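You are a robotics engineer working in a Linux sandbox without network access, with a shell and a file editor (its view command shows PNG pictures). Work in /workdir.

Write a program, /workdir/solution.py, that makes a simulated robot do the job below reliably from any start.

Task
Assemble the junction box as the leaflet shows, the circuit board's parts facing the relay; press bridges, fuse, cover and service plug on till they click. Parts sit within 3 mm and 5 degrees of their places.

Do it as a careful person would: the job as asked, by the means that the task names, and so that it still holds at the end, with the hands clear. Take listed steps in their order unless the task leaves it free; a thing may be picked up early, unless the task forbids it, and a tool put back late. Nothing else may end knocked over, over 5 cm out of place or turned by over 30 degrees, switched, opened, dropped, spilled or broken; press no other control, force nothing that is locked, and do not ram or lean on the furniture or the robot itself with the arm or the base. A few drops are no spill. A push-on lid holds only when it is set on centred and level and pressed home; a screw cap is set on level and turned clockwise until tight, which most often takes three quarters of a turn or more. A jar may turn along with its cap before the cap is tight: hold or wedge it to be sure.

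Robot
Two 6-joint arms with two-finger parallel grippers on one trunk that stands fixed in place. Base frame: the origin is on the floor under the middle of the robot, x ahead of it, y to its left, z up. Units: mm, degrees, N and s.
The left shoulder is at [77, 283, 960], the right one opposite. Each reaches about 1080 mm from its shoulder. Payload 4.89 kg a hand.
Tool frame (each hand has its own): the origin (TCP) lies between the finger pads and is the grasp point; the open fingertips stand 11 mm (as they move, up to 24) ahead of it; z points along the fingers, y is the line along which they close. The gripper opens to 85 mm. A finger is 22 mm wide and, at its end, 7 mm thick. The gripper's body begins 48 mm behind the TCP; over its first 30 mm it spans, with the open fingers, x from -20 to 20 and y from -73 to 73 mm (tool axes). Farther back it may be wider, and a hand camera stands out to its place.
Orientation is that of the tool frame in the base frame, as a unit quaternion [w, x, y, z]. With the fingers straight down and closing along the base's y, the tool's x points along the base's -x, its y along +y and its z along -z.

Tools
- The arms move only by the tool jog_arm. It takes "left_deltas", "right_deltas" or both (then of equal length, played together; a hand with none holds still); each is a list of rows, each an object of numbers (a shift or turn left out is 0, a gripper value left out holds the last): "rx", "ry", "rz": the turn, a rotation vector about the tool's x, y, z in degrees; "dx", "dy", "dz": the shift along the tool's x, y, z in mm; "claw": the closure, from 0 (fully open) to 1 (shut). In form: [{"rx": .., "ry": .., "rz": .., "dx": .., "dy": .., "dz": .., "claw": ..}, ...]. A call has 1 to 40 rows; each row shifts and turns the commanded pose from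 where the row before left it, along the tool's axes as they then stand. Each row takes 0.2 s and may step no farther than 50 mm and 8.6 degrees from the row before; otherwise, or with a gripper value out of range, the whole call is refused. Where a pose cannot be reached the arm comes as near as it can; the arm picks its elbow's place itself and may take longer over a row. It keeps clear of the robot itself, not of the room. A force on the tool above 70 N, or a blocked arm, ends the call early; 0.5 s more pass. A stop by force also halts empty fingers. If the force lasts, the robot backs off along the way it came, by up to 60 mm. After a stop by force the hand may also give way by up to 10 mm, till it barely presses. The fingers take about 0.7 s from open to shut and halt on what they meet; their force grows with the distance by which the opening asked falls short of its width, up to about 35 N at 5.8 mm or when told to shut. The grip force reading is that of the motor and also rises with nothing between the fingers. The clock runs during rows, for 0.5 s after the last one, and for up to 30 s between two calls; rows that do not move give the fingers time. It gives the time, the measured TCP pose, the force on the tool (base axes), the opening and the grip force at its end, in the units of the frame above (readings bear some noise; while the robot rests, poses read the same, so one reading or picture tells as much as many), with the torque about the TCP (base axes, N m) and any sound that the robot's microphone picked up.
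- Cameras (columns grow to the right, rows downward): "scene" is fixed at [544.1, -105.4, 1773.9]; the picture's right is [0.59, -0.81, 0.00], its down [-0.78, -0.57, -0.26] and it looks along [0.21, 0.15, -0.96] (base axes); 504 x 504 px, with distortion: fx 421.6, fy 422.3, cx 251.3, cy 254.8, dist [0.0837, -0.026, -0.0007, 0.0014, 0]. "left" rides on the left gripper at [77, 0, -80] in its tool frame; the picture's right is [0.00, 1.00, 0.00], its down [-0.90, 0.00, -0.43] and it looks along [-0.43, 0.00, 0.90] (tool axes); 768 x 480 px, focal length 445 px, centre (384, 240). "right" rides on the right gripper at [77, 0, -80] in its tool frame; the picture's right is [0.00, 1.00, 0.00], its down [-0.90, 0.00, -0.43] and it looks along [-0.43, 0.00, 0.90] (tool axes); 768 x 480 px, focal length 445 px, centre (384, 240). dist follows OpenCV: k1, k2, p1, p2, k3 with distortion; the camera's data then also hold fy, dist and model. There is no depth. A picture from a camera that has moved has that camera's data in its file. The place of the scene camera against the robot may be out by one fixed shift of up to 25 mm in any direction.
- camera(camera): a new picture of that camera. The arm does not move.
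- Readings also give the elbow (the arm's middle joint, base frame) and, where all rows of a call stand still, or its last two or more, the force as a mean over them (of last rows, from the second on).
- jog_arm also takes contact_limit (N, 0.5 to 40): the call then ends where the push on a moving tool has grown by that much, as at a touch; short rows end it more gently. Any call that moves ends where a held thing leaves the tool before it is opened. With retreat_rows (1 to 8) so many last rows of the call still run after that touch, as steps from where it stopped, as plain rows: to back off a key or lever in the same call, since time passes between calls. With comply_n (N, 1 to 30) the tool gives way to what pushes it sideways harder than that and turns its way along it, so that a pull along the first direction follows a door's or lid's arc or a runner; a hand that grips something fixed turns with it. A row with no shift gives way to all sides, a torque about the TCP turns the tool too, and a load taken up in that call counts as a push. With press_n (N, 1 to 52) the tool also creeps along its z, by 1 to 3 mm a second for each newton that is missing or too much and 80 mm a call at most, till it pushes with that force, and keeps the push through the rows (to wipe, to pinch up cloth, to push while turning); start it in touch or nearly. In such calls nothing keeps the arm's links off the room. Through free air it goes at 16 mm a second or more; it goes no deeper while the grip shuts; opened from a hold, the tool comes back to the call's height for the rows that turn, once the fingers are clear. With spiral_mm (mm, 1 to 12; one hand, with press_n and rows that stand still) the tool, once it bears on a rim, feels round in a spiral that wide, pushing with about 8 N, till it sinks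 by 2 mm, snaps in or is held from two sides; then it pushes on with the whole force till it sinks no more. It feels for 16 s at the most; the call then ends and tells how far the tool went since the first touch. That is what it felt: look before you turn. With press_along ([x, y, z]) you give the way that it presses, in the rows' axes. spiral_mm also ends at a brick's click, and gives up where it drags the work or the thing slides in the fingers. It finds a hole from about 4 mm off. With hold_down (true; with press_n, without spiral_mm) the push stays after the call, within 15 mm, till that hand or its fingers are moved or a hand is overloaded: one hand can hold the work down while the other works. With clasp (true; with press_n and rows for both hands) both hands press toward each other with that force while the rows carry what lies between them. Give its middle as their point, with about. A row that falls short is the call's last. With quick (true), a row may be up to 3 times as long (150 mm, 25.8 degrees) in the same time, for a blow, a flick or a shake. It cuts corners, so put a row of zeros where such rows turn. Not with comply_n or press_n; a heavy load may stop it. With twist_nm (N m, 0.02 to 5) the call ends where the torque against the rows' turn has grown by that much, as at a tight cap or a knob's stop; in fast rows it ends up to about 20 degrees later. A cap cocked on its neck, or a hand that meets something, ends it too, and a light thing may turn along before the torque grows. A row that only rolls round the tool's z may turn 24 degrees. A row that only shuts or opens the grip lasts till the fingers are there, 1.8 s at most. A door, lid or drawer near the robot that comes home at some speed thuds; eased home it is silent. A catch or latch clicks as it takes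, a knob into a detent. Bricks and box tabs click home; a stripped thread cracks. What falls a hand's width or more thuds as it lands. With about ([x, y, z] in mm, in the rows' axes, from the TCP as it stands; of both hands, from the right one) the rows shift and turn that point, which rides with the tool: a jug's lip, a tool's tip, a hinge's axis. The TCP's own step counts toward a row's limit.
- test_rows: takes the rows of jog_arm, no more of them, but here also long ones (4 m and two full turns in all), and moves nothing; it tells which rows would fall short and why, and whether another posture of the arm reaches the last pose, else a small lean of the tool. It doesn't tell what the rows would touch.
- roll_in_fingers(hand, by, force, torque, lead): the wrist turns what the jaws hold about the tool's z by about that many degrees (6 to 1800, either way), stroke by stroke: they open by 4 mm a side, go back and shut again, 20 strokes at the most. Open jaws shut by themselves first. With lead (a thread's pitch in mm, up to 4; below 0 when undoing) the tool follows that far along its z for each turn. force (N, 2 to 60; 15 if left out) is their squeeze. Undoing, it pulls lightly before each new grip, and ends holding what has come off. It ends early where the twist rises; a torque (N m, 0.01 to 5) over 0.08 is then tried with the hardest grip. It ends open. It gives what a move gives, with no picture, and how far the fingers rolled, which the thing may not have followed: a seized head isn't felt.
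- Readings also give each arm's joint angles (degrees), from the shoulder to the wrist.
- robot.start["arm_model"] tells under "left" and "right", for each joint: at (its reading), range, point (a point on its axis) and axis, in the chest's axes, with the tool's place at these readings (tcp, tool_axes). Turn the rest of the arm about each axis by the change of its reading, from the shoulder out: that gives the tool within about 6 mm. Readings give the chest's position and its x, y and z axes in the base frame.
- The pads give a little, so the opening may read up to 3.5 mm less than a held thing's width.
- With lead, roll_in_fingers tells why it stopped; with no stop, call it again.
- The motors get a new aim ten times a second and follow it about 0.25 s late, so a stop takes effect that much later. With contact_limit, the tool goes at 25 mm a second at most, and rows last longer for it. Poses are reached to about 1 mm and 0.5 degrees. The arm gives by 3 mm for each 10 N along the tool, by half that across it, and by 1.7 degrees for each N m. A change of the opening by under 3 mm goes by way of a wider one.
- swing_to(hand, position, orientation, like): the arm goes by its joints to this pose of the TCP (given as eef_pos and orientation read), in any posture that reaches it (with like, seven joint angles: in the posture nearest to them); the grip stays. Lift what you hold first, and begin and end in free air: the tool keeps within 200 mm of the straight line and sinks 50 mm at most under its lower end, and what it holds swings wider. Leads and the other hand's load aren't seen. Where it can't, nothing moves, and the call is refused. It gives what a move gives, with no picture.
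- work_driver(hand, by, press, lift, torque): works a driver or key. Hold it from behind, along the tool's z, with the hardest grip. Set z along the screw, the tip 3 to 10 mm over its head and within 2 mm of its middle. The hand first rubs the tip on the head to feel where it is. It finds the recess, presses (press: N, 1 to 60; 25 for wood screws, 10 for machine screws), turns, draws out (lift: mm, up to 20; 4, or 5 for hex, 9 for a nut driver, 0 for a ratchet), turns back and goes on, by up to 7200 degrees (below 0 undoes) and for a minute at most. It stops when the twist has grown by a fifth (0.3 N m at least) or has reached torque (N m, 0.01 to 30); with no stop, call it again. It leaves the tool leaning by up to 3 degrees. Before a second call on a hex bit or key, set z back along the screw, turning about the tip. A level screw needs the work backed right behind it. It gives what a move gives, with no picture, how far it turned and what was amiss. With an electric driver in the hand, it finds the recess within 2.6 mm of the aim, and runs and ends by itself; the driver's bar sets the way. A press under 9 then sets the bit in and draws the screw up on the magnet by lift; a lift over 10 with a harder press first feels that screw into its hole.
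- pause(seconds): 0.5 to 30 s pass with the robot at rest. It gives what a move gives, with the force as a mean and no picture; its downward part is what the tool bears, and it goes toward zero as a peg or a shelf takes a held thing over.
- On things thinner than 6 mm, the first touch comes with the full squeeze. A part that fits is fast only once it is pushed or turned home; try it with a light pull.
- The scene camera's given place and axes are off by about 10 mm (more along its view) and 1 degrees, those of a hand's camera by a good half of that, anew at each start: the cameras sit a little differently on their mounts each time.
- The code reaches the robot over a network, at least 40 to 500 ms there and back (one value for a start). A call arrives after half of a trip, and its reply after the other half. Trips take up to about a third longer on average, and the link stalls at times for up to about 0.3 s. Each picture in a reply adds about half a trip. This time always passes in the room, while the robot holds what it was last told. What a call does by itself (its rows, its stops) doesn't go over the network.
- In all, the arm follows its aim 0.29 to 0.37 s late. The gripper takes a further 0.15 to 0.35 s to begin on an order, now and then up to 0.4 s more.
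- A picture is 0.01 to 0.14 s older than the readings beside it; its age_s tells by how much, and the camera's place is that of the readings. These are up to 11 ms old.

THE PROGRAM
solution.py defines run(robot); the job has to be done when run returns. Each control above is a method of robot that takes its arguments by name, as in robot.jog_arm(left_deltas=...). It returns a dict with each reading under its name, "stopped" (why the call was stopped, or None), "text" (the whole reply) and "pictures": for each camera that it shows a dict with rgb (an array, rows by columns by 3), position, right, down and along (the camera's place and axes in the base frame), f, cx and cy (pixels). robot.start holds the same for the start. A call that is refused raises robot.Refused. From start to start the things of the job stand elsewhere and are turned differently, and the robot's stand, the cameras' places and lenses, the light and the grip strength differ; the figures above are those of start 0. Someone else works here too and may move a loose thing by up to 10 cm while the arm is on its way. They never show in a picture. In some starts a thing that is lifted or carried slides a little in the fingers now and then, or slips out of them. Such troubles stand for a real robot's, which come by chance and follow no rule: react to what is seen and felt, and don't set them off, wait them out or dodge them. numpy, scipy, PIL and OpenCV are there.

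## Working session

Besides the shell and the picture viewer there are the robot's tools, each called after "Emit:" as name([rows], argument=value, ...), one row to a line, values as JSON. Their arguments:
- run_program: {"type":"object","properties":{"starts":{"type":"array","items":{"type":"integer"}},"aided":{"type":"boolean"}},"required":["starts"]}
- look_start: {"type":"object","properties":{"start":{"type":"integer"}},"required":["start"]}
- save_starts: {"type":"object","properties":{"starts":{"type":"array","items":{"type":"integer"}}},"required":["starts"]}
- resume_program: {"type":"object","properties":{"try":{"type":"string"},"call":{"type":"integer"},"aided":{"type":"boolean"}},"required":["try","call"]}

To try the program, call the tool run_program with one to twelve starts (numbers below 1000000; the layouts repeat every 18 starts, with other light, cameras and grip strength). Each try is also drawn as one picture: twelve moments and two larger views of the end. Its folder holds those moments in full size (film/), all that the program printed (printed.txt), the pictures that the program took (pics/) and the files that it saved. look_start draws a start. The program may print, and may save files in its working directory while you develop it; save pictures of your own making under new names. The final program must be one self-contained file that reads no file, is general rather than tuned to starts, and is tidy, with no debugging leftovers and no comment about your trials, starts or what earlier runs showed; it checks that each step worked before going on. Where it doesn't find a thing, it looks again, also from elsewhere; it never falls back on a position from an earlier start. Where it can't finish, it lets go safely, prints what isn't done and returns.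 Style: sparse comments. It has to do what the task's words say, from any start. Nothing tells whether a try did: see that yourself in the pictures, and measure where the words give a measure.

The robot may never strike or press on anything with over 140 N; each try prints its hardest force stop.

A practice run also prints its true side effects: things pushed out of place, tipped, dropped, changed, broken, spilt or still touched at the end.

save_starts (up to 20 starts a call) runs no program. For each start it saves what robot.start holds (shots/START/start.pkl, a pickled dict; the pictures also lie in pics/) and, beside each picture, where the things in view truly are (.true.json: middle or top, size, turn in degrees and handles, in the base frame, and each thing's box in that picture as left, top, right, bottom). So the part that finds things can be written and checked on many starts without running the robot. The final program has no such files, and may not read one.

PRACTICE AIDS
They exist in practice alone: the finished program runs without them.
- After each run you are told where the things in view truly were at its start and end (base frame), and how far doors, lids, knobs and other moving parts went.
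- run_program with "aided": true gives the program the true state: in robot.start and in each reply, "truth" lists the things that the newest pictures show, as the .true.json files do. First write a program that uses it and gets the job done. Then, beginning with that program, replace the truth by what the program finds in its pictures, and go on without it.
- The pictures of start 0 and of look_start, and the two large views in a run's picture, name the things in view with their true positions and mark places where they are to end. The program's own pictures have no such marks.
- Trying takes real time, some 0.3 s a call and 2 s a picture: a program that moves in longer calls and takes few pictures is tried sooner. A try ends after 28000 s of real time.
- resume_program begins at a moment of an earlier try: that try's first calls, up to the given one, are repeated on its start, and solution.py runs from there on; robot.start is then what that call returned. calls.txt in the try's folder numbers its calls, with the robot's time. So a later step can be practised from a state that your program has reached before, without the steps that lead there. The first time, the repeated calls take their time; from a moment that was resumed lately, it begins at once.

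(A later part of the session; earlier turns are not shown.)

```bash
cd /workdir; sed -n 278,346p src/2_vision.py; cat src/3_arm.py
```

```text
    angles = np.linspace(0, 2 * np.pi, 24, endpoint=False)
    ring = np.vstack([thing.middle + (thing.kind.radius + out) * np.c_[np.cos(angles), np.sin(angles), 0 * angles] for out in (8, 25)])
    ring = ring[view.sees(ring)]
    return len(ring) > 8 and view.sample(view.mask("bench"), view.project(ring)[0][None]).mean() > 0.25


# ---------------------------------------------------------------- fitting outlines to edges

def outline_points(view, boxes, T, others):
    """Points on the visible outlines of a shape's boxes, with their outward normals in the picture."""
    found = []
    for k, b in enumerate(boxes):
        if np.isnan(b[7]):
            continue
        core = b[:3] + b[6] + CORNERS * (b[3:6] - b[:3] - 2 * b[6])
        pixels, _ = view.project(apply(T, core))
        hull = cv2.convexHull(pixels.astype(np.float32), returnPoints=False)[:, 0]
        for i, j in zip(hull, np.roll(hull, -1)):
            along = pixels[j] - pixels[i]
            length = norm(along)
            count = int(np.clip((length - 4) / 4, 1, 45))
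            if length > 3:
                normal = np.array([along[1], -along[0]]) / length
                normal *= np.sign(normal @ (pixels[i] - pixels.mean(0)))
                share = (2 + (np.arange(count)[:, None] + 0.5) * (length - 4) / count) / length
                found.append(np.c_[core[i] + share * (core[j] - core[i]), np.tile([*normal, k], (count, 1))])
    found = np.vstack(found + [np.zeros((0, 6))])
    points, normals, owner = found[:, :3], found[:, 3:5], found[:, 5].astype(int)
    eye = apply(inv(T), view.eye)
    hit = crossed(boxes, points, eye, 0.3 + 2 * boxes[owner, 6:7])
    hit[np.arange(len(owner)), owner] = False
    seen = ~hit.any(1) & view.sees(apply(T, points), 6, others)

    # An outline against another box of the same tint does not show.
    pixels, depth = view.project(apply(T, points))
    beside = pixels + normals * (2 + boxes[owner, 6] * view.focal / depth)[:, None]
    rays = apply(inv(T) @ view.T, np.c_[(beside - view.centre) / view.focal, np.ones(len(owner))] * 2000)
    same = (boxes[owner, None, 7:] == boxes[None, :, 7:]).all(2)
    seen &= ~(crossed(boxes, rays, eye) & same).any(1)
    return points[seen], normals[seen], boxes[owner[seen]]


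def edge_strengths(view, pixels, normals, tints, reach):
    """Steps along each normal, and how strongly the colour changes there as the box's tint asks."""
    steps = np.arange(-reach - 3, reach + 3.01, 0.5)
    lines = pixels[:, None] + steps[:, None] * normals[:, None]
    side = normals[:, None, ::-1] * [-1.5, 1.5]
    profile = sum(view.sample(view.rgb, lines + k * side) for k in (-1, 0, 1)) / 3
    change = profile[:, 4:-6] - profile[:, 6:-4]
    strength = np.where(tints.any(1)[:, None], (change * tints[:, None]).sum(2), norm(change, axis=2))

    # At the edge of a coloured box the hue changes too, which it does not between its faces.
    hues = tints - tints.mean(1, keepdims=True)
    hue = (np.log(profile + 6) * hues[:, None]).sum(2)
    turn = np.clip((hue[:, :-10] - hue[:, 10:]) / 0.2, 0.15, 1)
    return steps[5:-5], np.maximum(strength, 0) * np.where(norm(hues, axis=1, keepdims=True) > 0.1, turn, 1)


def nearest_edges(steps, strength):
    before, here, after = strength[:, :-2], strength[:, 1:-1], strength[:, 2:]
    merit = here * ((here >= before) & (here > after)) * np.exp(-0.5 * (steps[1:-1] / steps[-2]) ** 2)
    best = np.arange(len(strength)), merit.argmax(1)
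    bend = np.minimum(before[best] - 2 * here[best] + after[best], -1e-6)
    return steps[1:-1][best[1]] + np.clip(0.25 * (before[best] - after[best]) / bend, -0.3, 0.3), merit[best]


def fit(views, kind, T, frame, freedom, others=(), search=2.0):
    """Moves a pose about frame's axes (freedom: likely shifts and turns) till its outlines lie on edges.



# ---------------------------------------------------------------- the arms

CAMERA = np.array([[0, -0.903, -0.43, 77], [1, 0, 0, 0], [0, -0.43, 0.903, -80], [0, 0, 0, 1]], float)
WIDEST = 85.0


def fingertip(gap):
    """How far the fingertips stand ahead of the TCP."""
    return 24.1 - 55 * (1 - np.sqrt(1 - ((gap / 2 - 5) / 58) ** 2))


def finger_boxes(gap):
    tip = fingertip(gap)
    return np.array([box(0, s * (gap / 2 + out), length, width, tip - back, tip - front) for s in SIDES
                     for out, length, width, back, front in ((3.5, 23.5, 9, 39, -1), (10.5, 16, 8, 40, 5), (16, 33, 36, 70, 37))])


def hand_balls(gap):
    """Balls (x, y, z, radius) that cover the fingers, the gripper, its camera and the wrist."""
    finger = ([[x, 3.6, -back, 3.7] for x in (-7.5, 0, 7.5) for back in (3.6, 11, 19, 27)]
              + [[x, 10, -back, 3.7] for x in (-3.5, 3.5) for back in (9.5, 17, 25)]
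              + [[-6, 9, -42, 10], [6, 9, -42, 10], [0, 26, -53, 10]])
    return np.array([[x, s * (gap / 2 + y), fingertip(gap) + z, radius] for s in SIDES for x, y, z, radius in finger]
                    + [[0, y, -67, 21] for y in (-53, -26, 0, 26, 53)]
                    + [[82, 0, -98, 30], [55, 0, -115, 16], [-42, 0, -103, 27],
                       [0, 0, -125, 40], [0, 0, -165, 42], [0, 0, -205, 46], [0, 0, -255, 62]])


def downward(yaw, tilt=0.0):
    """The tool pointing down, leaning by tilt away from its camera."""
    return pose(yaw=yaw, pitch=180 - tilt)


def aimed(target, yaw, tilt, reach):
    """The tool's pose at which its camera looks at a point from that far."""
    camera = downward(yaw, tilt) @ CAMERA
    return shifted(downward(yaw, tilt), *(target - camera[:3, 2] * reach - camera[:3, 3]))


def lean_and_yaw(T):
    axis = np.cross([0, 0, -1], T[:3, 2])
    lean = axis / max(norm(axis), 1e-9) * np.degrees(np.arctan2(norm(axis), -T[2, 2]))
    return lean, yaw_of(screw([0, 0, 0, *-lean]) @ T @ downward(0))


@dataclass
class Load:
    kind: Kind
    T: np.ndarray           # in the tool's frame
    seen: np.ndarray        # the same, as the hand's camera makes it out
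    gap: float              # of the fingers, when they took it
    opening: float          # to let go of it
    depth: float            # how far they then have to draw back
    dropped: bool = False
    doubtful: bool = False  # it is no longer held as it was taken, and how is not known


class Arm:
    def __init__(self, robot, side, readings):
        self.robot, self.side, self.readings = robot, side, readings
        model = robot.start["arm_model"][side]
        points, axes = np.array(model["point"]), np.array(model["axis"])
        self.shoulder = points[0] + robot.start["chest position"]
        self.upper = norm(np.cross(points[3] - points[1], axes[1]))
        self.fore = norm(np.cross(points[4] - points[3], axes[1]))
        self.offset = (points[6] - points[0]) @ axes[1]
        self.wrist = abs((points[6] - points[5]) @ axes[5])
        self.length = (points[5] - model["tcp"]) @ UP
        self.outward = np.sign(self.shoulder[1])
        self.rest = pose(420, 480 * self.outward, 1080) @ downward(0)
        self.picture = robot.start["pictures"][side]
        self.camera = inv(self.T) @ View(self.picture).given
        self.mount = np.eye(4)
        self.aim = self.T       # the commanded pose
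        self.partner = None
        self.load = None
        self.clicked = False

    @property
    def T(self):
        w, x, y, z = self.readings[self.side + "_orientation"]
        return shifted(screw([0, 0, 0, *Rotation.from_quat([x, y, z, w]).as_rotvec(degrees=True)]), *self.readings[self.side + "_eef_pos"])

    @property
    def gap(self):
        return float(np.clip(self.readings[self.side + "_finger_gap"], 0, WIDEST))

    @property
    def holding(self):
        return bool(self.load) and not self.load.dropped and self.gap > 0.7

    def joints(self, T):
        """For one tool pose or many: the wrist's first joint as seen from the shoulder, the way to it from the second, and ahead."""
        centre = T[..., :3, 3] - self.length * T[..., :3, 2] - self.shoulder
        heading = np.arctan2(centre[..., 1], centre[..., 0]) - np.arcsin(np.clip(self.offset / norm(centre[..., :2], axis=-1), -1, 1))
        ahead = np.stack([np.cos(heading), np.sin(heading), 0 * heading], -1)
        link = unit(np.cross(T[..., :3, 2], np.cross(ahead, UP)))
        return centre + self.wrist * link - self.offset * np.cross(UP, ahead), link, ahead

    def posture(self, T):
        """The distance from shoulder to wrist, the last joint's angle and the arm's heading."""
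        wrist, link, ahead = self.joints(T)
        roll = np.arctan2((link * T[..., :3, 1]).sum(-1), (link * T[..., :3, 0]).sum(-1))
        return norm(wrist, axis=-1), np.degrees(roll), np.degrees(np.arctan2(ahead[..., 1], ahead[..., 0]))

    def reaches(self, T, spare=0.0):
        stretch, roll, _ = self.posture(T)
        return (230 < stretch) & (stretch < self.upper + self.fore - 6 - spare) & (abs(roll) < 172 - spare / 2)

    def body(self, poses, gap=None):
        """Balls that cover hand, wrist and forearm at each pose: with that gap, else as the hand is, with its load."""
        poses, balls = np.asarray(poses), hand_balls(self.gap if gap is None else gap)
        if self.load and gap is None:
            balls = np.vstack([balls, np.pad(apply(self.load.T, self.load.kind.skin), ((0, 0), (0, 1)))])
        wrist, _, ahead = self.joints(poses)
        stretch, aside = norm(wrist, axis=1, keepdims=True), np.cross(UP, ahead)
        bend = np.arccos(np.clip((self.fore ** 2 + stretch ** 2 - self.upper ** 2) / (2 * self.fore * stretch), -1, 1))
        forearm = np.sin(bend) * np.cross(unit(wrist), aside) - np.cos(bend) * unit(wrist)
        links = [wrist + share * self.offset * aside for share in (0, 0.5, 1)] + [wrist + far * forearm for far in (70, 140, 210)]
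        centres = np.hstack([ride(poses, balls[:, :3]), np.stack(links, 1) + self.shoulder])
        radii = np.r_[balls[:, 3], 56, 48, 52, 45, 45, 45]
        return np.dstack([centres, np.tile(radii, (len(poses), 1))])

    def line(self, A, B, shares):
        """Poses between two, turning the way round that the last joint allows."""
        (lean_a, yaw_a), (lean_b, yaw_b) = lean_and_yaw(A), lean_and_yaw(B)
        swing = sum(self.posture(B)[1:]) - sum(self.posture(A)[1:])
        turn = swing + wrap(yaw_b - yaw_a - swing)
        shares = np.array(shares)[:, None]
        leans = Rotation.from_rotvec(lean_a + shares * (lean_b - lean_a), degrees=True)
        poses = np.tile(np.eye(4), (len(shares), 1, 1))
        poses[:, :3, :3] = (leans * Rotation.from_rotvec((yaw_a + shares * turn) * UP, degrees=True)).as_matrix()
        poses[:, :3, 3] = A[:3, 3] + shares * (B[:3, 3] - A[:3, 3])
        return poses @ downward(0)

    def steps(self, A, B, shift, turn):
        """How many steps of this size the line takes."""
        poses = self.line(A, B, np.linspace(0, 1, 5))
        return max(apart(A, B)[0] / shift, sum(apart(*pair)[1] for pair in zip(poses, poses[1:])) / turn)

    def hear(self, reply):
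        self.readings.update(reply)
        self.clicked |= "snap" in str(reply.get("heard"))
        if self.load and "left the tool" in str(reply["stopped"]):
            self.load.dropped = True
        return reply

    def call(self, rows, **options):
        return self.hear(self.robot.jog_arm(**{self.side + "_deltas": rows}, **options))

    def follow(self, poses, **options):
        """Runs through the poses; gives the reply of the last call."""
        while True:
            rows = []
            for T in poses[:40]:
                step, self.aim = inv(self.aim) @ T, T
                rows.append(dict(zip(("dx", "dy", "dz", "rx", "ry", "rz"), map(float, [*step[:3, 3], *turn_of(step)]))))
            reply, poses = self.call(rows, **options), poses[40:]
            if reply["stopped"] or apart(self.aim, self.T)[0] > 15:
                self.aim = self.T
                return reply
            if not len(poses):
                return reply

    def travel(self, waypoints, speed=42.0):
        """With a load, it stops at a light touch."""
        poses, start = [], self.aim
        for goal in waypoints:
            count = int(self.steps(start, goal, min(speed, 20) if self.load else speed, 7.5) + 3)
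            pace = np.minimum(np.minimum(np.arange(count) + 1, (count - np.arange(count)) * 0.9), 3)
            poses.extend(self.line(start, goal, np.cumsum(pace) / pace.sum()))
            start = goal
        reply = self.follow(poses + 3 * [start], **({"contact_limit": 3} if self.load else {}))
        if reply["stopped"] or apart(start, self.T)[0] > 15:
            raise Trouble(f"the {self.side} arm was stopped: {reply['stopped']}")

    def settle(self, goal):
        """A short move in free air that ends free of the drift that relative rows gather."""
        if apart(self.aim, goal)[0] > 12:
            self.travel([goal], 20)
        x, y, z, w = Rotation.from_matrix(goal[:3, :3]).as_quat().tolist()
        try:
            reply = self.hear(self.robot.swing_to(hand=self.side, position=goal[:3, 3].tolist(), orientation=[w, x, y, z],
                                                  like=self.readings[self.side + "_joint angles"]))
            self.aim = self.T if reply["stopped"] else goal
        except self.robot.Refused as refusal:
            log("swing refused", refusal)  #D
            self.aim = self.T
            reply = self.creep(goal, 3)
        if reply["stopped"]:
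            raise Trouble(f"the {self.side} arm was stopped: {reply['stopped']}")

    def creep(self, goal, step, limit=None):
        """A slow straight move; with limit it ends at a touch of that force."""
        start, count = self.aim, int(self.steps(self.aim, goal, step, 2.0)) + 1
        reply = self.follow(self.line(start, goal, np.arange(1, count + 1) / count), **({"contact_limit": limit} if limit else {}))
        if "on the row's line" in (reply["stopped"] or ""):
            way = goal[:3, 3] - start[:3, 3]
            self.aim, = self.line(start, goal, [(self.T[:3, 3] - start[:3, 3]) @ way / max(way @ way, 1e-6)])
        return reply

    def open_to(self, gap):
        return self.call([{"claw": float(np.clip(1 - gap / WIDEST, 0, 1))}])

    def view(self, T=None):
        """The last picture; with T, placed as if the tool had stood there."""
        view = View(self.picture, self.mount)
        if T is not None:
            view.T = T @ self.camera @ self.mount
        view.tool = view.T @ inv(self.camera @ self.mount)
        view.blockers = [(finger_boxes(self.gap), view.tool)]
        return view

    def look(self):
        reply = self.robot.camera(camera=self.side)
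        _STATE["truth"] = reply.get("truth") or []  #D
        self.picture = reply["pictures"][self.side]
        keep(self, self.view())  #D
        return self.view()
```

```bash
cd /workdir; cat src/4_plan.py
```

```text
# ---------------------------------------------------------------- what stands on the bench

SMALL = (CONTACTOR, BRIDGE, FUSE, RESISTOR, RELAY, PLUG, HOLDER)
REACH = np.array([330.0, -750.0]), np.array([1200.0, 750.0])
BENCH_GUESS = 740.0


def between(balls, others):
    """The room between each of many balls and a set of others."""
    return (cdist(balls[:, :3], others[:, :3]) - others[:, 3]).min(1) - balls[:, 3]


class Bench:
    """The things seen so far, and the room that they leave."""

    def __init__(self):
        self.floor = BENCH_GUESS
        self.base = None
        self.loose = []
        self.fitted = {}        # seat: the Thing in it
        self.board_is_out = False

    @property
    def things(self):
        return [thing for thing in (self.base, *self.fitted.values(), *self.loose) if thing]

    def move_base(self, T):
        for thing in self.fitted.values():
            thing.T = T @ inv(self.base.T) @ thing.T
        self.base.T = T

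    def shapes(self, but=()):
        """What can hide other things; the cover is clear."""
        return [(thing.kind.boxes, thing.T) for thing in self.things if thing not in but and thing.kind is not COVER]

    def all_of(self, kind):
        return sorted((thing for thing in self.loose if thing.kind is kind), key=lambda thing: -thing.score)

    def stands(self, thing):
        return thing.T[2, 2] > 0.9999 and abs(thing.T[2, 3] - self.floor) < 1

    def gaps(self, balls, but=()):
        """The room between each ball and the things, as far as that is small."""
        centres, radii = balls[:, :3], balls[:, 3]
        gaps = np.full(len(balls), np.inf)
        for thing in self.things:
            if thing not in but:
                points = apply(thing.T, thing.kind.points)
                near = np.flatnonzero(centres[:, 2] - radii < points[:, 2].max() + 35)
                for k in (0, 1):
                    near = near[abs(centres[near, k] - thing.middle[k]) - radii[near] < abs(points[:, k] - thing.middle[k]).max() + 35]
                if len(near):
                    gaps[near] = np.minimum(gaps[near], distance(thing.kind.boxes, apply(inv(thing.T), centres[near])) - thing.blur)
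        return gaps - radii

    def rooms(self, arm, poses, gap=None, but=()):
        """For each pose of an arm, the least room between it and anything else."""
        balls = arm.body(poses, gap).reshape(-1, 4)
        gaps = np.minimum(self.gaps(balls, but), balls[:, 2] - balls[:, 3] - self.floor)
        if arm.partner.load:
            gaps = np.minimum(gaps, between(balls, arm.partner.body([arm.partner.aim], arm.partner.gap)[0]))
        return gaps.reshape(len(poses), -1).min(1)

    def wanted(self):
        """The kinds that still have to be somewhere on the bench, once for each part."""
        return [HOLDER if seat.kind is BOARD and not self.board_is_out else seat.kind for seat in SEATS if seat not in self.fitted]

    def note(self, view, seen, kinds, low, high):
        """Takes in what a picture shows, and doubts what it should show but does not."""
        for old in [thing for thing in self.loose if thing.kind in kinds and self.stands(thing)]:
            again = [new for new in seen if new.kind is old.kind and norm(new.middle - old.middle) < min(old.kind.radius, 30)]
            if again:
                new = again[0]
                seen.remove(new)
                if new.score > old.score - 0.15:
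                    flip = new.kind.symmetric and apart(old.T, new.T)[1] > 90
                    old.T = new.T @ pose(yaw=180 * flip)
                old.score = max(old.score, new.score)
            elif ((low + 40 < old.middle[:2]) & (old.middle[:2] < high - 40)).all() \
                    and view.sees(apply(old.T, old.kind.points), 12, self.shapes([old])).all():
                old.score -= 0.25
        self.loose = [thing for thing in self.loose if thing.score > 0.3] + seen
        for kind in kinds:
            for thing in self.all_of(kind)[self.wanted().count(kind):]:
                if thing.score < 0.7:
                    self.loose.remove(thing)

    def note_large(self, view):
        """Notes the leaflet and the cover; gives what looks like the base."""
        leaflets = self.all_of(LEAFLET) + spot_leaflet(view, self.floor, *REACH)
        self.loose = [thing for thing in self.loose if thing.kind is not LEAFLET] + sorted(leaflets, key=lambda thing: -thing.score)[:1]
        hidden = [hull for thing in self.all_of(LEAFLET) for hull in hulls(thing, 10)]
        if COVER in self.wanted():
            self.note(view, spot_cover(view, self.floor, *REACH, hidden), [COVER], *REACH)
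        return spot_base(view, self.floor, *REACH, hidden)

    def note_small(self, view, low, high):
        kinds = [kind for kind in SMALL if kind in self.wanted()]
        hidden = [hull for thing in self.things if thing.kind not in SMALL or not self.stands(thing) for hull in hulls(thing, 3)]
        self.note(view, spot_parts(view, kinds, self.floor, low, high, hidden), kinds, low, high)

    def note_near(self, view, at):
        if COVER in self.wanted() and all(map(self.stands, self.all_of(COVER))):
            self.note(view, spot_cover(view, self.floor, at - 320, at + 320), [COVER], at - 320, at + 320)
        self.note_small(view, at - 190, at + 190)


# ---------------------------------------------------------------- ways through the room

def route(bench, arm, goal):
    """Waypoints to the goal that keep clear of things and within reach; a load is carried low."""
    start, margin = arm.aim, 18.0 if arm.load else 30.0
    low, high = sorted((start[2, 3], goal[2, 3]))
    tightest = bench.rooms(arm, [start, goal]).min()

    def tolls(poses):
        room = bench.rooms(arm, poses)
        toll = 1 + (np.maximum(margin - room, 0) / 2.5) ** 2 + bool(arm.load) * (poses[:, 2, 3] - low) / 30
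        free = arm.reaches(poses) | (norm(poses[:, :3, 3] - start[:3, 3], axis=1) < 2)
        return np.where(free & (room > min(4, tightest - 1)), toll, np.inf)

    def straight(A, B):
        steps = arm.steps(A, B, 8, 4)
        return 8 * steps * tolls(arm.line(A, B, (np.arange(int(steps) + 1) + 0.5) / int(steps + 1))).mean()

    if straight(start, goal) <= 9 * arm.steps(start, goal, 8, 4):
        return [goal]

    # A lattice of poses: along the straight line, on many levels, and drawn in toward the shoulder.
    steps = arm.steps(start, goal, 14, 7)
    line = arm.line(start, goal, np.linspace(0, 1, int(steps) + 2))
    levels = np.unique(np.r_[np.arange(low, max(high + 40, bench.floor + 250), 12), high])
    inward = unit((arm.shoulder - line[:, :3, 3]) * [1, 1, 0])
    for pulls in (np.arange(0, 50, 16), np.arange(0, 300, 16)):
        nodes = np.tile(line[:, None, None], (1, len(levels), len(pulls), 1, 1))
        nodes[..., :3, 3] += pulls[:, None] * inward[:, None, None]
        nodes[..., 2, 3] = levels[:, None]
        toll = np.concatenate([tolls(layer.reshape(-1, 4, 4)) for layer in nodes])
        index = np.arange(len(toll)).reshape(nodes.shape[:3])
        nodes, padded = nodes.reshape(-1, 4, 4), np.pad(index, 1, "edge")
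        edges = []
        for step in product((1, 2), (0, 1, 2), (0, 1, 2)):
            a, b = index.ravel(), padded[tuple(slice(k, k + n) for k, n in zip(step, index.shape))].ravel()
            edges.append(a * len(toll) + b)
        a, b = np.divmod(np.unique(edges), len(toll))
        along = (a // index[0].size != b // index[0].size) * 14 * steps / (len(line) - 1)
        weights = (np.maximum(norm(nodes[a, :3, 3] - nodes[b, :3, 3], axis=1), along) + 0.01) * (toll[a] + toll[b]) / 2
        first, last = (index[k, levels.searchsorted(T[2, 3]), 0] for k, T in ((0, start), (-1, goal)))
        spent, before = dijkstra(coo_matrix((weights, (a, b)), (len(toll),) * 2), indices=first, return_predecessors=True)
        if np.isfinite(spent[last]):
            break
    else:
        raise Trouble(f"there is no free way for the {arm.side} arm")

    path = [last]
    while path[0] != first:
        path.insert(0, before[path[0]])
    waypoints = []
    while len(path) > 1:
        skip = next(k for k in range(len(path) - 1, 0, -1)
                    if k == 1 or straight(nodes[path[0]], nodes[path[k]]) < 1.08 * (spent[path[k]] - spent[path[0]]) + 5)
        path = path[skip:]
        waypoints.append(nodes[path[0]])
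    return waypoints


# ---------------------------------------------------------------- ways to hold a part

@dataclass(eq=False)
class Grip:
    T: np.ndarray           # the tool's pose on the part
    width: float
    cost: float
    depth: float            # how far the fingertips pass the part's nearest point
    rest: np.ndarray        # how the part is set down from this grip
    by_edges: bool          # of a board that lies flat: the fingertips go down to what it lies on


EDGE_DEPTH = 5.0


@cache
def grips(kind):
    found = []

    def add(point, turn, tilt, width, past, cost, by_edges=False):
        for yaw in (turn, turn + 180):
            T = pose(*point, yaw) @ downward(0, tilt) @ pose(z=past - fingertip(width))
            rest = np.eye(4)
            if abs(tilt) >= 90:
                rest = pose(pitch=90 * np.sign(tilt)) @ pose(yaw=-yaw) @ pose(*-kind.middle)
                rest = shifted(rest, z=-apply(rest, kind.points)[:, 2].min())
            found.append(Grip(T, width, cost, fingertip(width) - apply(inv(T), kind.points)[:, 2].min(), rest, by_edges))

    for (rank, (turn, width, y, foot, top)), tilt in product(enumerate(kind.grips), range(-56, 57, 8)):
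        tip = foot + 11 * abs(np.sin(np.radians(tilt)))
        add((0, y, (tip + top) / 2), turn, tilt, width, (top - tip) / 2 / np.cos(np.radians(tilt)), abs(tilt) + 2 * (tilt < 0) + 25 * rank)
    if kind is BOARD:
        for tilt in (90, -90):
            add((0, 0, kind.middle[2]), 90, tilt, kind.size[0], EDGE_DEPTH, 100, True)
    elif kind is not COVER:
        # Across its middle, for a part that lies on its side or on its head.
        for axis, tilt, side, past in product((0, 1), (45, 57, 135, 147), SIDES, (7, 3, 0, -2.5)):
            add(kind.middle, 90 - 90 * axis, side * tilt, kind.size[axis], past, 60 + tilt / 3 - 3 * past)
    return sorted(found, key=lambda grip: grip.cost)


@dataclass
class Plan:
    thing: Thing
    arm: Arm
    grip: Grip
    opening: float
    cost: float
    seated: np.ndarray = None       # the part's pose on the base, if it goes straight there
    staged: np.ndarray = None       # else its pose on the bench; with neither it goes to the other hand


def takes(bench, arm, grip, T, thing=None):
    """The opening with which the arm can take a part at T or let go of it there, if any."""
    tool = T @ grip.T
    if tool[2, 2] < -0.5 and arm.reaches(tool, 2) and arm.reaches(shifted(tool, z=25)):
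        poses = [tool @ pose(z=-back - grip.by_edges * (EDGE_DEPTH + 4)) for back in (0, 10, 25, 45, 70)]
        if bench.rooms(arm, poses[:1], grip.width, [thing])[0] > 2:
            for play in (18, 12, 7):
                if bench.rooms(arm, poses, min(grip.width + play, WIDEST), [thing]).min() > 2:
                    return min(grip.width + play, WIDEST)
    return None


def direct_plans(bench, arms, thing, T, seat, most):
    """Ways to take a part at T and seat it, with grips that cost at most so much."""
    for arm, grip in product(arms, grips(seat.kind)):
        if grip.cost <= most and (opening := takes(bench, arm, grip, T, thing)):
            for goal in [seat.T @ pose(yaw=turn) for turn in ((0, 180) if seat.kind.symmetric else (0,))]:
                if takes(bench, arm, grip, bench.base.T @ goal, thing):
                    stretch, roll, _ = arm.posture(np.array([T, bench.base.T @ goal]) @ grip.T)
                    strain = np.maximum(stretch - 700, 0).sum() / 15 + (abs(roll).sum() + np.ptp(roll)) / 60 + (grip.width + 18 - opening) / 2
                    yield Plan(thing, arm, grip, opening, grip.cost + strain, seated=goal)


def free_places(bench, arm, grip, thing):
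    """Poses on the bench at which the arm can set a part down, the handiest first."""
    places = np.array([[x, y, bench.floor + 20] for x, y in product(range(480, 841, 40), range(-440, 441, 40))])
    places = places[bench.gaps(np.pad(places, ((0, 0), (0, 1)), constant_values=thing.kind.radius), [thing]) > 29]
    for place in sorted(places, key=lambda place: norm(place - thing.middle) + 0.7 * norm(place - bench.base.middle))[:60]:
        goals = [pose(*place[:2], bench.floor, yaw_of(thing.T) + turn) @ grip.rest for turn in range(0, 360, 45)]
        yield from (goal for goal in sorted(goals, key=lambda goal: apart(goal, thing.T)[1]) if takes(bench, arm, grip, goal, thing))


def make_plan(bench, arms, thing, seat):
    """Straight to the seat if an arm can do that, else by way of the bench or of the other hand."""
    plans = list(direct_plans(bench, arms, thing, thing.T, seat, 50 if seat.kind in (BOARD, COVER) else 18))
    if plans:
        return min(plans, key=lambda plan: plan.cost)
    picks = [Plan(thing, arm, grip, opening, grip.cost + 50) for grip, arm in product(grips(thing.kind), arms)
             if (opening := takes(bench, arm, grip, thing.T, thing))]
    if seat.kind is BOARD:
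        return min((plan for plan in picks if plan.grip.by_edges), default=None,
                   key=lambda plan: norm(plan.arm.shoulder - thing.middle) + 200 * ((inv(plan.grip.T)[0, 2]) > 0))
    for plan in picks[:8]:
        for plan.staged in free_places(bench, plan.arm, plan.grip, thing):
            if plan.staged[2, 2] < 0.9 or any(then.cost < 12 for then in direct_plans(bench, arms, thing, plan.staged, seat, 0)):
                return plan
    return None


def meeting(bench, giver, seat):
    """A pose at which a hand can offer the board to the other one, low and near."""
    held, options = giver.load.T, []
    for x, y, tilt, turn, spin in product(range(520, 801, 70), range(-280, 281, 70), (60, 75), (0, 30, 60, -30), (0, 12, -12)):
        heading = giver.posture(pose(x, y, bench.floor) @ downward(0))[2]
        tool = downward(heading - turn * giver.outward, tilt) @ pose(yaw=spin + 180 * (held[0, 2] > 0))
        for z in (85, 115, 150):
            T = shifted(tool, *[x, y, bench.floor + z] - apply(tool @ held, BOARD.middle))
            options.append((apart(T, giver.aim)[0] + abs(y) + 3 * z + 3 * abs(spin) + tilt + 2 * abs(turn - 30), T))
    tools = np.array([T for _, T in sorted(options, key=lambda option: option[0])])
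    tools = tools[giver.reaches(tools, 4) & giver.reaches(tools @ pose(z=-50))]
    for tool in tools[np.minimum(bench.rooms(giver, tools), bench.rooms(giver, tools @ pose(z=-50))) > 16]:
        offered = giver.body([tool], giver.gap)[0]
        for plan in direct_plans(bench, [giver.partner], None, tool @ held, seat, 18):
            taking = giver.partner.body([tool @ held @ plan.grip.T @ pose(z=-back) for back in (0, 60)], plan.opening)
            if between(taking.reshape(-1, 4), offered).min() > 15:
                return tool
    raise Trouble("there is no place for the hands to meet")
```

```bash
cd /workdir; sed -n 1,290p src/5_job.py
```

```text
# ---------------------------------------------------------------- the job

MISHAPS = 2
SAG = 30.0      # how much lower a load may hang when its hold is in doubt


class Job:
    def __init__(self, robot):
        readings = dict(robot.start)
        self.arms = left, right = [Arm(robot, side, readings) for side in ("left", "right")]
        left.partner, right.partner = right, left
        self.bench = Bench()
        self.missing = []       # (kind, where it was last known to be)
        _STATE["job"] = self  #D

    def move(self, arm, goal):
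        if not arm.partner.load and apart(arm.partner.aim, arm.partner.rest)[0] > 30:
            arm.partner.travel(route(self.bench, arm.partner, arm.partner.rest))
        arm.travel(route(self.bench, arm, goal))

    # ------------------------------------------------------------ looking round

    def overview(self):
        """Pictures of the whole bench, from high over it."""
        views = []
        for arm in self.arms:
            for x, y, tilt in ((560, 390, -20), (740, 390, -5), (740, 130, -5), (560, 130, -20)):
                T = aimed(np.array([x, y * arm.outward, self.bench.floor + 420]), 0, tilt, 0)
                self.move(arm, T)
                views.append((arm, arm.look()))
        return views

    def survey(self):
        bench = self.bench
        for arm in self.arms:
            arm.travel([arm.rest])
        views = self.overview()
        bases = [base for _, view in views for base in bench.note_large(view)]
        if not bases:
            raise Trouble("the base was not found")
        bench.base = max(bases, key=lambda base: base.score)
        self.calibrate()
        bench.loose = []
        for arm, view in views:
            view.T = view.given @ arm.mount
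            bench.note_large(view)
        for _, view in views:
            bench.note_small(view, *REACH)
        log_things(bench)  #D

    def calibrate(self):
        """Finds how the hand cameras sit, and the base's pose, from its lettering seen from all round."""
        bench, views = self.bench, []
        for arm in self.arms[::-1]:
            target = apply(bench.base.T, [0, 0, 20])
            heading = arm.posture(shifted(downward(0), *target))[2]
            for turn, tilts, reach in ((0, (-22,), 340), (0, (18,), 260), (-80, (0, -20), 250), (-150, (-22, -35), 270),
                                       (80, (12, -5, -20), 300), (150, (-5, -22, -35), 250)):
                for tilt in tilts:
                    T = aimed(target, heading + turn, tilt, reach)
                    if arm.reaches(T, 10) and bench.rooms(arm, [T], WIDEST)[0] > 30:
                        self.move(arm, T)
                        views.append((arm, arm.look()))
                        break
        guess, x = bench.base.T, np.zeros(16)
        scales = np.array([8, 8, 8, .6, .6, .6] * 2 + [20, 20, 20, 5])

        def solution(x):
            return {arm: screw(x[6 * k:6 * k + 6]) for k, arm in enumerate(self.arms)}, guess @ pose(*x[12:])

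        def misses(x):
            mounts, base = solution(x)
            return np.concatenate([(view.project(apply(base, LETTERS[k]), view.given @ mounts[arm])[0] - pixel) / 0.4
                                   for arm, view, k, pixel in seen] + [x / scales])

        for slack in (26, 5):
            seen = [(arm, view, *letter) for arm, view in views for letter in read_letters(view, bench.base.T, slack=slack).items()]
            if min(sum(sight[0] is arm for sight in seen) for arm in self.arms) < 8:
                raise Trouble("the base's lettering was not read")
            result = least_squares(misses, x, loss="soft_l1", x_scale=scales)
            x = result.x
            mounts, bench.base.T = solution(x)
            for arm, view in views:
                arm.mount = mounts[arm]
                view.T = view.given @ arm.mount
        log("calibration", len(views), len(seen), x.round(2), "rms", (0.4 * result.fun[:-16].std()).round(2))  #D
        if np.median(abs(result.fun[:-16])) > 2:
            raise Trouble("the pictures of the base do not agree")
        bench.floor = bench.base.T[2, 3]

    def look_at(self, target, reach, merit, arms=None):
        """A picture of a point, from where it has the most merit and is easy to take."""
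        options = []
        for arm in arms or self.arms:
            heading = arm.posture(shifted(downward(0), *target))[2]
            for turn, tilt in product(range(-160, 161, 40), (0, 15, -15)):
                T = aimed(target, heading + turn, tilt, reach)
                if arm.reaches(T, 15) and self.bench.rooms(arm, [T], None if arm.load else WIDEST)[0] > 25:
                    effort = abs(turn) / 400 + abs(tilt) / 100 + sum(apart(arm.aim, T)) / 1500
                    options.append((merit(arm.view(T)) - effort, arm, T))
        if not options:
            raise Trouble("there is no place to look from")
        _, arm, T = max(options, key=lambda option: option[0])
        self.move(arm, T)
        if not arm.load and arm.gap < WIDEST - 5:
            arm.open_to(WIDEST)
        return arm.look()

    def look_round(self, target, reach, count, arms=None):
        views = []

        def merit(view):
            return min([norm(view.eye - old.eye) / 100 for old in views] + [2.5]) + 2 * view.sees(target[None], others=self.bench.shapes())[0]

        for _ in range(count):
            views.append(self.look_at(target, reach, merit, arms))
        return views

    def hiding_base(self, view):
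        loads = [(arm.load.kind.boxes, view.tool @ arm.load.T) for arm in self.arms if arm.load and arm.load.kind is not COVER]
        return self.bench.shapes([self.bench.base]) + loads

    def find_base(self, part=None, unlike=()):
        """Reads the base's pose anew; gives the picture, which also shows the part."""
        bench, views = self.bench, list(unlike)

        def merit(view):
            shown = len(outline_points(view, part.kind.boxes, part.T, bench.shapes([part]))[0]) if part else 0
            letters = len(letters_due(view, bench.base.T, self.hiding_base(view)))
            return (0, 0, 3, 3.4, 3.5, 3.5)[letters] + np.sqrt(shown) / 2 + min([norm(view.eye - old.eye) / 70 for old in views] + [2])

        for reach in (240, 260, 340, 400):
            views.append(view := self.look_at(apply(bench.base.T, [0, 0, 25]), reach, merit, [arm for arm in self.arms if arm.load]))
            others = self.hiding_base(view)
            T = base_by_letters(view, bench.base.T, others, 5, 5, 2)
            if T is None:
                guesses = [base.T @ pose(yaw=turn) for base in spot_base(view, bench.floor, *REACH) for turn in (0, 180)]
                found = [T for guess in [bench.base.T, *guesses] if (T := base_by_letters(view, guess, others, 15, 15, 2)) is not None]
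                T = base_by_letters(view, found[0], others, 5, 5, 2) if found else None
            log("   base", None if T is None else brief(inv(bench.base.T) @ T), len(letters_due(view, bench.base.T, others)))  #D
            if T is not None:
                bench.move_base(T)
                return view
        raise Trouble("the base was not found again")

    # ------------------------------------------------------------ finding a part

    def search(self, kind, near):
        """Looks for a part in any pose: round a place, and then all over the bench."""
        bench = self.bench
        for wide in (False, True):
            if wide:
                views = [view for _, view in self.overview()]
                centre = stray_place(views, kind, bench.floor, *REACH, bench.things)
                near = bench.base.middle[:2] if centre is None else centre[:2]
            for reach, span in ((300, 170), (240, 70)):
                views = self.look_round(np.array([*near, bench.floor + 25]), reach, 4)
                centre = stray_place(views, kind, bench.floor, near - span, near + span, bench.things)
                if centre is None or norm(centre[:2] - near) < 50:
                    break
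                near = centre[:2]
            if centre is not None and (thing := self.make_out(views, kind, centre)):
                return self.take_in(thing)
        raise Trouble(f"no {kind.name} was found")

    def make_out(self, views, kind, centre):
        bench, at = self.bench, centre[:2]
        for thing in bench.loose:
            if bench.stands(thing) and thing.kind is not LEAFLET and norm(thing.middle - centre) < thing.kind.radius + 80:
                T, share = fit(views, thing.kind, thing.T, thing.T, [4, 4, 0, 0, 0, 3], bench.shapes([thing]))
                thing.T = T if share > 0.55 else thing.T
        standing = spot_cover(views[0], bench.floor, at - 200, at + 200) if kind is COVER else []
        guesses = [thing.T for thing in standing] + [bench.base.T @ seat.T for seat in SEATS if seat.kind is kind and seat not in bench.fitted
                                                     and norm(apply(bench.base.T @ seat.T, kind.middle) - centre) < kind.radius]
        thing = spot_anyhow(views, kind, bench.floor, centre, bench.things, guesses)
        log("   made out", thing and (thing.middle, brief(thing.T), thing.score), truth_of(kind))  #D
        if not thing or thing.score < 0.45:
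            return None
        if kind is BOARD and (turned := board_way_round(views, thing.T, bench.shapes())) is not None:
            thing.T = turned
        if thing.T[2, 2] > 0.997 and abs(thing.T[2, 3] - bench.floor) < 2.5:
            T = pose(*thing.T[:2, 3], bench.floor, yaw_of(thing.T))
            thing.T, _ = fit(views, kind, T, T, [1, 1, 0, 0, 0, 1], bench.shapes())
        thing.views, thing.score = views, 0.9
        return thing

    def take_in(self, thing):
        """A part that was found is loose, unless it sits in its seat."""
        bench = self.bench
        for seat, turn in product(SEATS, (0, 180) if thing.kind.symmetric else (0,)):
            home = bench.base.T @ seat.T @ pose(yaw=turn)
            off = inv(home) @ thing.T
            if seat.kind is thing.kind and seat not in bench.fitted and norm(off[:2, 3]) < 2.5 and norm(turn_of(off)) < 4 \
                    and off[2, 3] < (seat.entry - 4 if seat.clicks else 2):
                bench.fitted[seat] = Thing(seat.kind, home)
                if seat.clicks:
                    self.press(seat)
                return
        bench.loose.append(thing)

    def find_board(self):
        """Takes in the board where it stands in its holder."""
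        bench = self.bench
        for holder in bench.all_of(HOLDER)[:1]:
            views = self.look_round(holder.middle, 250, 2)
            for view in views:
                bench.note_near(view, holder.middle[:2])
            holder.kind, T = EMPTY_HOLDER, holder.T @ pose(z=4)
            T, share = fit(views, BARE_BOARD, T, T, [3, 1, 0, 3, 0, 2], bench.shapes())
            log("   board", share, brief(T))  #D
            if share > 0.5 and (T := board_way_round(views, T, bench.shapes())) is not None:
                bench.loose.append(Thing(BOARD, T, 0.9, views=views))
            else:
                self.missing.append((BOARD, holder.middle[:2]))
        bench.board_is_out = True
        bench.loose = [thing for thing in bench.loose if thing.kind is not HOLDER]

    def choose(self, seat):
        """The best plan for any of the loose parts that suit the seat."""
        bench = self.bench
        things = bench.all_of(seat.kind)[:bench.wanted().count(seat.kind)]
        plans = [plan for thing in things if (plan := make_plan(bench, self.arms, thing, seat))]
        if not plans:
            for thing in things:
                self.lose(thing)
            raise Trouble(f"the {seat.kind.name} can't be gripped where it lies")
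        return min(plans, key=lambda plan: plan.cost - 1000 * (not bench.stands(plan.thing)))

    def lose(self, thing):
        self.bench.loose = [other for other in self.bench.loose if other is not thing]
        self.missing.append((thing.kind, thing.middle[:2]))

    # ------------------------------------------------------------ picking up

    def measure(self, thing, views):
        """Corrects a part's pose by pictures; the last of them has to show it about where it was."""
        bench, kind = self.bench, thing.kind
        others = bench.shapes([thing])
        for some in (views[-1:], views):
            if bench.stands(thing):
                T, share = fit(some, kind, thing.T, thing.T, [3, 3, 0, 0, 0, 2], others)
            else:
                T, share = fit(some, kind, thing.T, thing.T @ pose(*kind.middle), [1, 1, 1, 1, 1, 1], others)
            log("   measured", brief(T), "share", share, "moved", brief(inv(thing.T) @ T))  #D
            if share < (0.55 if bench.stands(thing) else 0.3):
                self.lose(thing)
                raise Trouble(f"the {kind.name} is not where it was")
        thing.T = T

    def pick(self, plan):
        arm, grip, thing, bench = plan.arm, plan.grip, plan.thing, self.bench
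        near = grip.depth + 12

        def tool(back):
            return thing.T @ grip.T @ pose(z=-back)

        backs = [back for back in ((170, 140, 110, 80) if thing.kind is COVER else (110, 90, 70, 50))
                 if back > near and arm.reaches(tool(back)) and bench.rooms(arm, [tool(back)], WIDEST)[0] > 10]
        if arm.gap < WIDEST - 5:
            arm.open_to(WIDEST)
        self.move(arm, tool(backs[0] if backs else near + 10))
        views = [*thing.views, arm.look()]
        bench.note_near(views[-1], thing.middle[:2])
        self.measure(thing, views)
        arm.open_to(plan.opening)
        arm.settle(tool(near))
        self.measure(thing, [*views, arm.look()])
        if apart(arm.aim, tool(near))[0] > 1:
            arm.settle(tool(near - 2))
        arm.creep(tool(0), *((2, 3) if grip.by_edges else (4, 6)))
        if apart(arm.T, tool(0))[0] > 3 + EDGE_DEPTH * grip.by_edges:
            self.lose(thing)
            raise Trouble(f"the fingers met something on the way to the {thing.kind.name}")
        arm.open_to(0)
        log("   gap", arm.gap, "force", arm.force, "off", brief(inv(tool(0)) @ arm.T))  #D
        if not max(grip.width - 4, 0.7) < arm.gap < grip.width + 2.5:
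            arm.open_to(plan.opening)
            self.lose(thing)
            raise Trouble(f"the {thing.kind.name} was not gripped")

        # The fingers centre the part and square it up.
        view = arm.look()
        off = inv(view.tool) @ thing.T @ grip.T
        held = screw(np.r_[off[:3, 3], turn_of(off)] * [1, 0, 1, 0, 1, 0]) @ inv(grip.T)
        bench.loose = [other for other in bench.loose if other is not thing]
        seen, _ = fit([view], thing.kind, view.tool @ held, view.tool @ pose(z=10), [.8, .5, .8, 0, 1, 0], bench.shapes())
        arm.load = Load(thing.kind, held, inv(view.tool) @ seen, arm.gap, plan.opening, grip.depth)
        if arm.partner.load:
```

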